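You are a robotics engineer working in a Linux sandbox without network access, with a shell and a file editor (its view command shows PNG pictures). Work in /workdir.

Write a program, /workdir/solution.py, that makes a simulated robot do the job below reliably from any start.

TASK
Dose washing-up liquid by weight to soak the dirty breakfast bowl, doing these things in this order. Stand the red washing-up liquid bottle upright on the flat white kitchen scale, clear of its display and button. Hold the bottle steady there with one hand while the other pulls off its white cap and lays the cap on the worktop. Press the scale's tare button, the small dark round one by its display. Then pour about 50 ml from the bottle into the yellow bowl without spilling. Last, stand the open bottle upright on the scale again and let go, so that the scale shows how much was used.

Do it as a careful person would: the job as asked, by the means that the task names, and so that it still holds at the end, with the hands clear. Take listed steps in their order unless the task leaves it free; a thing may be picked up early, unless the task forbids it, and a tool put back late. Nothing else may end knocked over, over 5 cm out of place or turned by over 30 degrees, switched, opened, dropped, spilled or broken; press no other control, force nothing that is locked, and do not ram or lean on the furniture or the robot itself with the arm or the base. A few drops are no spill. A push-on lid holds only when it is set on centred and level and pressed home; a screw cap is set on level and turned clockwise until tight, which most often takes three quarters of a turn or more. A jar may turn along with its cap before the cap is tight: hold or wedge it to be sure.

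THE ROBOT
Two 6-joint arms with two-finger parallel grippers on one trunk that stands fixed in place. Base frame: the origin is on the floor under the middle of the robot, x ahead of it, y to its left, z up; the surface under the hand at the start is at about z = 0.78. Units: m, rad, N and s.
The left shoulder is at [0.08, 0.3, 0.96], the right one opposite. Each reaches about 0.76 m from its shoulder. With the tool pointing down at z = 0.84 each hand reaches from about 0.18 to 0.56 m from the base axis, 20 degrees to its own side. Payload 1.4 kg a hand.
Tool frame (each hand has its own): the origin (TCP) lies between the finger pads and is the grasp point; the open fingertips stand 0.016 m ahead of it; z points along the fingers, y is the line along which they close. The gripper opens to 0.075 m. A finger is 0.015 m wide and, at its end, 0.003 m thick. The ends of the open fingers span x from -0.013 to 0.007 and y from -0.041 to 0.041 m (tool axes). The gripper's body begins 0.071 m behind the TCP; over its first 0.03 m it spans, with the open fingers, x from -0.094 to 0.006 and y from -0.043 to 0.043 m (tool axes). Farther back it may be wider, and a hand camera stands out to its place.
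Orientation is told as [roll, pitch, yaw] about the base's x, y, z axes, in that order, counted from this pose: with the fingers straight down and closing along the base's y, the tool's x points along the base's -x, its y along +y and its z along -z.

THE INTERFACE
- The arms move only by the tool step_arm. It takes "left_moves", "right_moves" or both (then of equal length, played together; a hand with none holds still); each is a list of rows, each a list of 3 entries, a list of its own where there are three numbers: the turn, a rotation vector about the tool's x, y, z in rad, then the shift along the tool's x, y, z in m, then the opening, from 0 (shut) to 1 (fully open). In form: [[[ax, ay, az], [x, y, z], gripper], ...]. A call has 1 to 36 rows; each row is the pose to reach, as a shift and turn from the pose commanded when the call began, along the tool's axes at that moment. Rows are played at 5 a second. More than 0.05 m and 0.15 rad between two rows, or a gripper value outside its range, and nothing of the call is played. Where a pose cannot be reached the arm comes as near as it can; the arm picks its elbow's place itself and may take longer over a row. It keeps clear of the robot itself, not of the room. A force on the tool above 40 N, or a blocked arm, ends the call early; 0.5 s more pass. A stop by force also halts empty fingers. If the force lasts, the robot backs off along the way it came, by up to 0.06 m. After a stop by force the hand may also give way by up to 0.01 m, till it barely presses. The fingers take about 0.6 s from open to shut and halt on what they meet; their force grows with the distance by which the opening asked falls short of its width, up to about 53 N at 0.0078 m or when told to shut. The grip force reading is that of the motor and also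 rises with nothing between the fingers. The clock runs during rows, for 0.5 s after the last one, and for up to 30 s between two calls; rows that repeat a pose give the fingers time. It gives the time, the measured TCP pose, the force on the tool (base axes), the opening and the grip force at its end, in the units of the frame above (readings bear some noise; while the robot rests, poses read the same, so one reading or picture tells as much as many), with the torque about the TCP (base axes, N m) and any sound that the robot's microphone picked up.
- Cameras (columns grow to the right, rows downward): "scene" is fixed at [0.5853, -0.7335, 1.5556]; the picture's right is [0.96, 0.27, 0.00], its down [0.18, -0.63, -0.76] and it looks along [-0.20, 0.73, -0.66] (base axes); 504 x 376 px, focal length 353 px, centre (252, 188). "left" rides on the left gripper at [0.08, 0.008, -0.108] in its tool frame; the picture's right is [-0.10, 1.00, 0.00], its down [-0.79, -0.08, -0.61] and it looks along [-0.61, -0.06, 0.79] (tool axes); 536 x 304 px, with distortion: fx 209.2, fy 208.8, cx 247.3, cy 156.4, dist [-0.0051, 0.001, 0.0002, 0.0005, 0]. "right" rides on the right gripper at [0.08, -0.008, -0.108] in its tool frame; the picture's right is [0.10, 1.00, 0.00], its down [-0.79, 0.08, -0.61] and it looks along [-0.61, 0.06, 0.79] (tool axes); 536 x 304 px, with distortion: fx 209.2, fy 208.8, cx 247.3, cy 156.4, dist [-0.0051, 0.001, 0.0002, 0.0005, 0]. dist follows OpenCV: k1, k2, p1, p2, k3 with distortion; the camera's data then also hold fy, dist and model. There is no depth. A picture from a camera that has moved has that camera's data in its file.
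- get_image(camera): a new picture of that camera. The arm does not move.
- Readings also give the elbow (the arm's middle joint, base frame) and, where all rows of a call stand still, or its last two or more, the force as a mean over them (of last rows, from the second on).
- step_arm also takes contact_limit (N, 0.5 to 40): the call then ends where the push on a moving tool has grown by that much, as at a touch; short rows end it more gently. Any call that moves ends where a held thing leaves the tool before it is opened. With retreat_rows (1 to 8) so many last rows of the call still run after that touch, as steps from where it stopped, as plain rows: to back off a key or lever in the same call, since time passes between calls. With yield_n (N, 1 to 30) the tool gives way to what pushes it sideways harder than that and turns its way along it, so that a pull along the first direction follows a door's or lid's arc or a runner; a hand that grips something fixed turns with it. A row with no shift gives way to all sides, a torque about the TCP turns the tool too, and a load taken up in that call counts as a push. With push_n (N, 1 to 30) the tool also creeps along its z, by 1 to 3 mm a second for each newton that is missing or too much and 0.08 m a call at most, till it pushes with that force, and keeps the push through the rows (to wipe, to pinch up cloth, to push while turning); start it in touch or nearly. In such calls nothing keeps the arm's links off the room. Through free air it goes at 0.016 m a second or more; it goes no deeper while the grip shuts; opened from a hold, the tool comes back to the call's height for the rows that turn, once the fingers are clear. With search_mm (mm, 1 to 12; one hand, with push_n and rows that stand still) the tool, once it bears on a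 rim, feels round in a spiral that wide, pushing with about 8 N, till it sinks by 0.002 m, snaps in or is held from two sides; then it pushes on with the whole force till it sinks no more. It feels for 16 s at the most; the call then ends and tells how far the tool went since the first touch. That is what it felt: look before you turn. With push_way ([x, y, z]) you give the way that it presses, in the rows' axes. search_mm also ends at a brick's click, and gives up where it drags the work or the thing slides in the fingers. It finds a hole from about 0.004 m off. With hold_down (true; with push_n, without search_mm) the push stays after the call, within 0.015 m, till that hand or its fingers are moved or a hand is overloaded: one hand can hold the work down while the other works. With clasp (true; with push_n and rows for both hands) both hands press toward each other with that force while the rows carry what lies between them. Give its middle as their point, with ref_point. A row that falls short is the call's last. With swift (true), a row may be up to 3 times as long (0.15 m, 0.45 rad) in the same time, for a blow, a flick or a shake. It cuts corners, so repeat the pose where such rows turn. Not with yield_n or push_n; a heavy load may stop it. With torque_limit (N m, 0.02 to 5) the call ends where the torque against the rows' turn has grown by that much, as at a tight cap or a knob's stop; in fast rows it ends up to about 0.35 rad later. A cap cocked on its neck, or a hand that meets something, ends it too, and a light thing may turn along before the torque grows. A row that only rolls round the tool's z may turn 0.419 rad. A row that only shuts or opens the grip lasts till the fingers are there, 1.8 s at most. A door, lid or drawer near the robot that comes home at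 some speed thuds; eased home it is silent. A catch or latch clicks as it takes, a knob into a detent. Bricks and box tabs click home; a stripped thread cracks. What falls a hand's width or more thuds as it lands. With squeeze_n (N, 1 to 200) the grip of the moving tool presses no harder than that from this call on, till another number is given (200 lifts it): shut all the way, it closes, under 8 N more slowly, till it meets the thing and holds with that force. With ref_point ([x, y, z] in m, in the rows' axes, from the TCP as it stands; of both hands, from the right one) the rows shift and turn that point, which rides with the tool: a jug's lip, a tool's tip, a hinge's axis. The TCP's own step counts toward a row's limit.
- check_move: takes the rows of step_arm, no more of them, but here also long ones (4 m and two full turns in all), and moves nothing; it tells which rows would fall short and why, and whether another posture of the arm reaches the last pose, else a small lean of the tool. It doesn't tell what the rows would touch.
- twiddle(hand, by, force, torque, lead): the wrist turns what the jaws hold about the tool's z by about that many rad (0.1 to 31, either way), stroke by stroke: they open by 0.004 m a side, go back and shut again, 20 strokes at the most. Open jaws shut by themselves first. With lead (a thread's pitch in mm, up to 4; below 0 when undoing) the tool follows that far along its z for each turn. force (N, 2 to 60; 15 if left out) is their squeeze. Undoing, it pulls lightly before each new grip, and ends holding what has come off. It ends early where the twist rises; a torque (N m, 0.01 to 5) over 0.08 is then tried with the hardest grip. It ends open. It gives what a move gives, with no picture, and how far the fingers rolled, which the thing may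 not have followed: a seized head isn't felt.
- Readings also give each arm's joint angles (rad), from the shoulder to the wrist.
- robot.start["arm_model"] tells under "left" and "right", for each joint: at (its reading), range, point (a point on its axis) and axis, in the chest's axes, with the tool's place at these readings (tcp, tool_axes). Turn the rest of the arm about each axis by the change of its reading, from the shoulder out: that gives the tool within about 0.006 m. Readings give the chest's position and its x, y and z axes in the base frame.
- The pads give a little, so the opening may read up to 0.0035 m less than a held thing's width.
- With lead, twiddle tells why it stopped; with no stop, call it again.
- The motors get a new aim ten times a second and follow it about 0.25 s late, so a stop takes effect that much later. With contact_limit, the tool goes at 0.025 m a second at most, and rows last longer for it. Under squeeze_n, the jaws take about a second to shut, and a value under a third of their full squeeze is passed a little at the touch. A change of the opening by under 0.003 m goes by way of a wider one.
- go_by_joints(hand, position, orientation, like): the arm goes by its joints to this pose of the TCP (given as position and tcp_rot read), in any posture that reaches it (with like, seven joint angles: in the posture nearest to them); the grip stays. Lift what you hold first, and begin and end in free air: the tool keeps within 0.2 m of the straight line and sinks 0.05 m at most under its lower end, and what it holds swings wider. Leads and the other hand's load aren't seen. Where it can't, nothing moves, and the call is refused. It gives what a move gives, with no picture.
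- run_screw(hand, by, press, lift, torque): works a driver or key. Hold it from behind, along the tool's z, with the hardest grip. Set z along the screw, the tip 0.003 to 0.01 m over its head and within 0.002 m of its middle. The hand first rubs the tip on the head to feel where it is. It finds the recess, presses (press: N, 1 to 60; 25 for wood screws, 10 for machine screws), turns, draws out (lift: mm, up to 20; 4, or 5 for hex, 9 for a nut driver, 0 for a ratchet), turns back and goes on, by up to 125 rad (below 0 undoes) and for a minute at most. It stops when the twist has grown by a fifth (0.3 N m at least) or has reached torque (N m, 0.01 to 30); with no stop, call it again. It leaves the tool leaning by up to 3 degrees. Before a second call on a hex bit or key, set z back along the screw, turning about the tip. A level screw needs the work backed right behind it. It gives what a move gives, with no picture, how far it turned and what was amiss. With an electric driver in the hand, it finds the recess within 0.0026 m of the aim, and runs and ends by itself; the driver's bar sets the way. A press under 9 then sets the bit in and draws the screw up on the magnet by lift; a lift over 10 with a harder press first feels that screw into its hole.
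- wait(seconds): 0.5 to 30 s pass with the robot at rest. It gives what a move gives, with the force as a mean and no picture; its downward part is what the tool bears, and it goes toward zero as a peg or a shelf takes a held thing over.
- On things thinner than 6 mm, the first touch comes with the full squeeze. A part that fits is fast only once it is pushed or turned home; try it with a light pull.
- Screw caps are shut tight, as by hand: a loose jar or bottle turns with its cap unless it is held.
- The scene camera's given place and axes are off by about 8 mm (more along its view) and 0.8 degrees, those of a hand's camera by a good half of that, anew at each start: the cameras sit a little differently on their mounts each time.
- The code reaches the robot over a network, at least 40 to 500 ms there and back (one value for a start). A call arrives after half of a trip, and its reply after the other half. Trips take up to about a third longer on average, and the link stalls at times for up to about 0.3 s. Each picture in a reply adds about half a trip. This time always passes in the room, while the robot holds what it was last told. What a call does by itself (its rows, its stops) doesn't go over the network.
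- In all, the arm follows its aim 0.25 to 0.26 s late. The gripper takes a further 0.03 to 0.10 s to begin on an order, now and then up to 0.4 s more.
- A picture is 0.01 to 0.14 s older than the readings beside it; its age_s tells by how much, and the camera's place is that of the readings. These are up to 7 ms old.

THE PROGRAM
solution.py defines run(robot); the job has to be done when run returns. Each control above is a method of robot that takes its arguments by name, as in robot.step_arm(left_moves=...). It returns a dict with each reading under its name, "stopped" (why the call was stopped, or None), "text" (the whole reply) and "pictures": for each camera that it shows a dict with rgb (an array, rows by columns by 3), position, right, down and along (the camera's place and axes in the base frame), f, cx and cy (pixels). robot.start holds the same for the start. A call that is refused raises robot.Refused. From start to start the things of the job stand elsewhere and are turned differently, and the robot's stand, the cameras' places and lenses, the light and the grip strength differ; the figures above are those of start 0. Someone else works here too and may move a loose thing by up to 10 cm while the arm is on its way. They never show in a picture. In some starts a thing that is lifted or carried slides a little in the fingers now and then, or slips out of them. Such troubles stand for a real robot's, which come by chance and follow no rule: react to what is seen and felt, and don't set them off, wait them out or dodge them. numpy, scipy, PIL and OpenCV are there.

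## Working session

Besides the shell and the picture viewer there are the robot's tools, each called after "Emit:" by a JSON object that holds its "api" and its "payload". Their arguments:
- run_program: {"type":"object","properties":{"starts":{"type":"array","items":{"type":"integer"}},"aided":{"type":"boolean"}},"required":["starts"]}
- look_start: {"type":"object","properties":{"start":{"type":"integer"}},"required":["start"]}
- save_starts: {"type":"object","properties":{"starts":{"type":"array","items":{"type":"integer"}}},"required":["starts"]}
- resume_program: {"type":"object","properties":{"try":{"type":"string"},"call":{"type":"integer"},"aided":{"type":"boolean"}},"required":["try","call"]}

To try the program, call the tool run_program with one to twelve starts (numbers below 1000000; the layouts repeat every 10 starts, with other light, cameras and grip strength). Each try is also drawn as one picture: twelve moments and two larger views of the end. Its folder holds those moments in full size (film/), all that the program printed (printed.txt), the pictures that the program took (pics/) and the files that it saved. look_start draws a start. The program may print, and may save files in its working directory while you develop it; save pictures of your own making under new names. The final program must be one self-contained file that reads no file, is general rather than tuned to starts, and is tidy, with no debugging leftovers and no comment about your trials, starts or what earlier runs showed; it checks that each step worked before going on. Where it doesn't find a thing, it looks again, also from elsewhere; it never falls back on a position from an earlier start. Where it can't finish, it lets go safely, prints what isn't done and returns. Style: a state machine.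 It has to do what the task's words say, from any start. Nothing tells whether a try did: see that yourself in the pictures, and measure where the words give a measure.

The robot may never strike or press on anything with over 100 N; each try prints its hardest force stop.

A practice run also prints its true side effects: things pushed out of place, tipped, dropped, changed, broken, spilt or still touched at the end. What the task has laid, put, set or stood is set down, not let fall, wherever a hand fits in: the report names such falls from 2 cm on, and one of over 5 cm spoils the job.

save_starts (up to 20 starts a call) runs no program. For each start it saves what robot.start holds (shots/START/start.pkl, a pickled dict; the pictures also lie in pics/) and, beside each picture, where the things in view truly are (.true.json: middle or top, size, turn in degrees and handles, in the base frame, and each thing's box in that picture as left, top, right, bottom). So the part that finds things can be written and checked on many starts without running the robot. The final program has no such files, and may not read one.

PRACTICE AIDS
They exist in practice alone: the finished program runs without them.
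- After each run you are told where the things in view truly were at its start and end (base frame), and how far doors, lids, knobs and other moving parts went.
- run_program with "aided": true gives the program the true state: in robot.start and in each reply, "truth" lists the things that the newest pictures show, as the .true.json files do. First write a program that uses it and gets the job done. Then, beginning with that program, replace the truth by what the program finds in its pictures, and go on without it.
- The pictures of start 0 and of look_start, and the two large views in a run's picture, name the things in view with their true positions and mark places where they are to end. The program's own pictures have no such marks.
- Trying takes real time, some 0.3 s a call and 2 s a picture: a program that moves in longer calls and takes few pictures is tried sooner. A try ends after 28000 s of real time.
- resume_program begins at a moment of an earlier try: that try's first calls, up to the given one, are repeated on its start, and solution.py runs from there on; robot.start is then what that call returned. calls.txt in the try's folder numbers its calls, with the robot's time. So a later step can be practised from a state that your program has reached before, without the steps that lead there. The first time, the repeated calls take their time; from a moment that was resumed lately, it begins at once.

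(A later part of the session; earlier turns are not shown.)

View /workdir/dev/b.png

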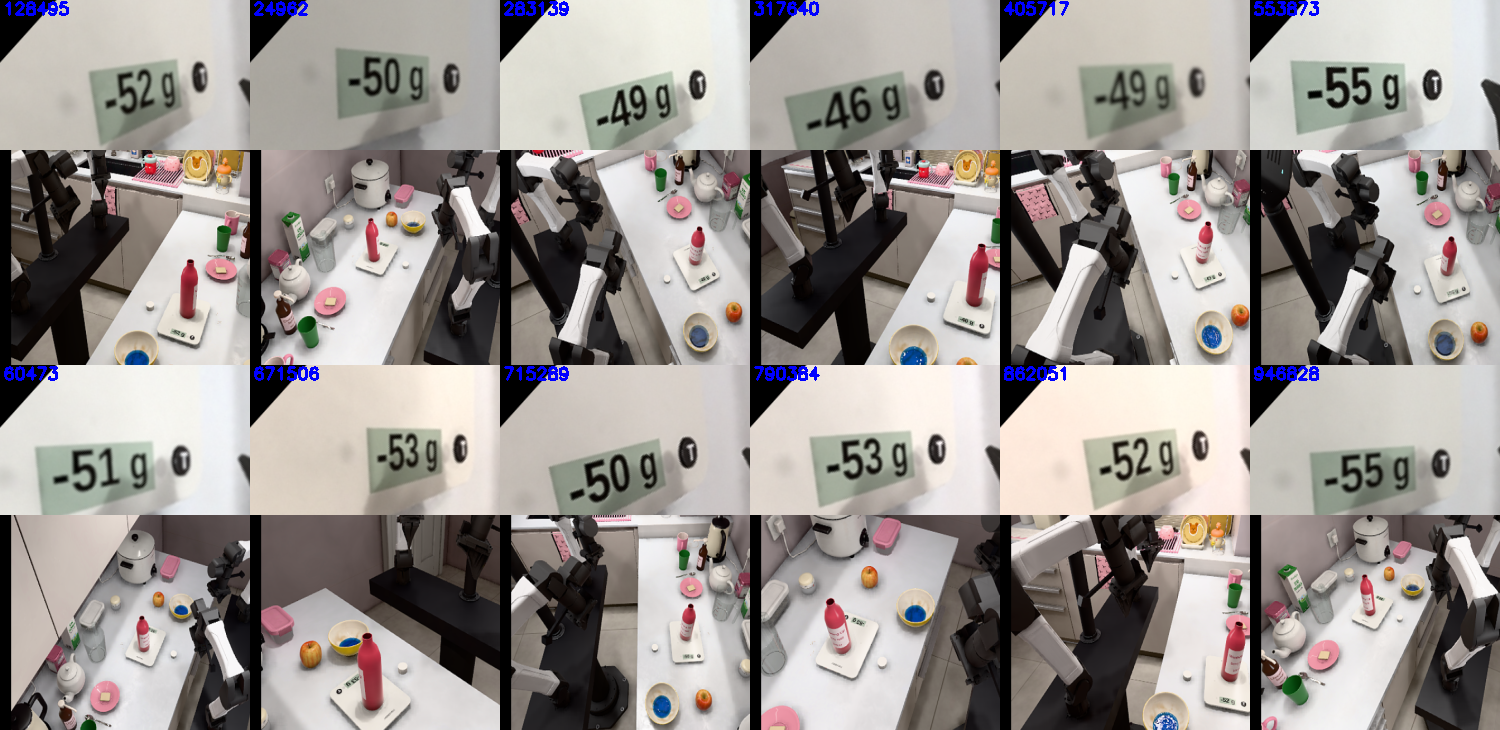

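View /workdir/dev/a.png

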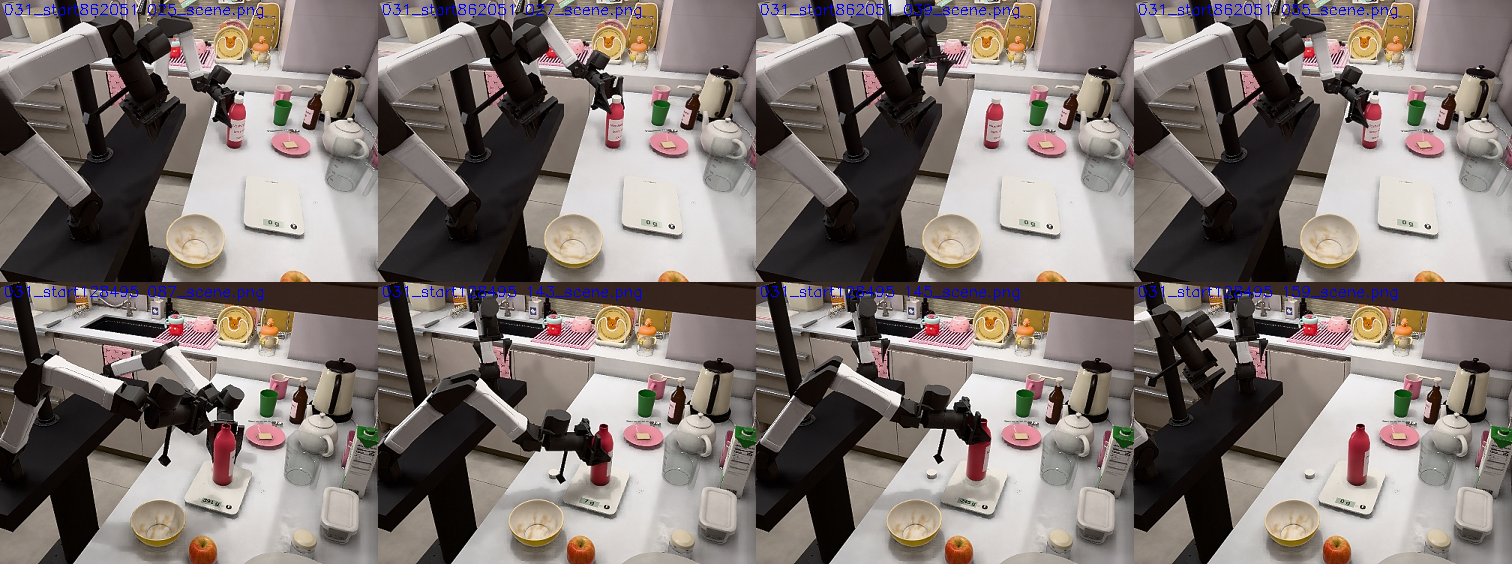

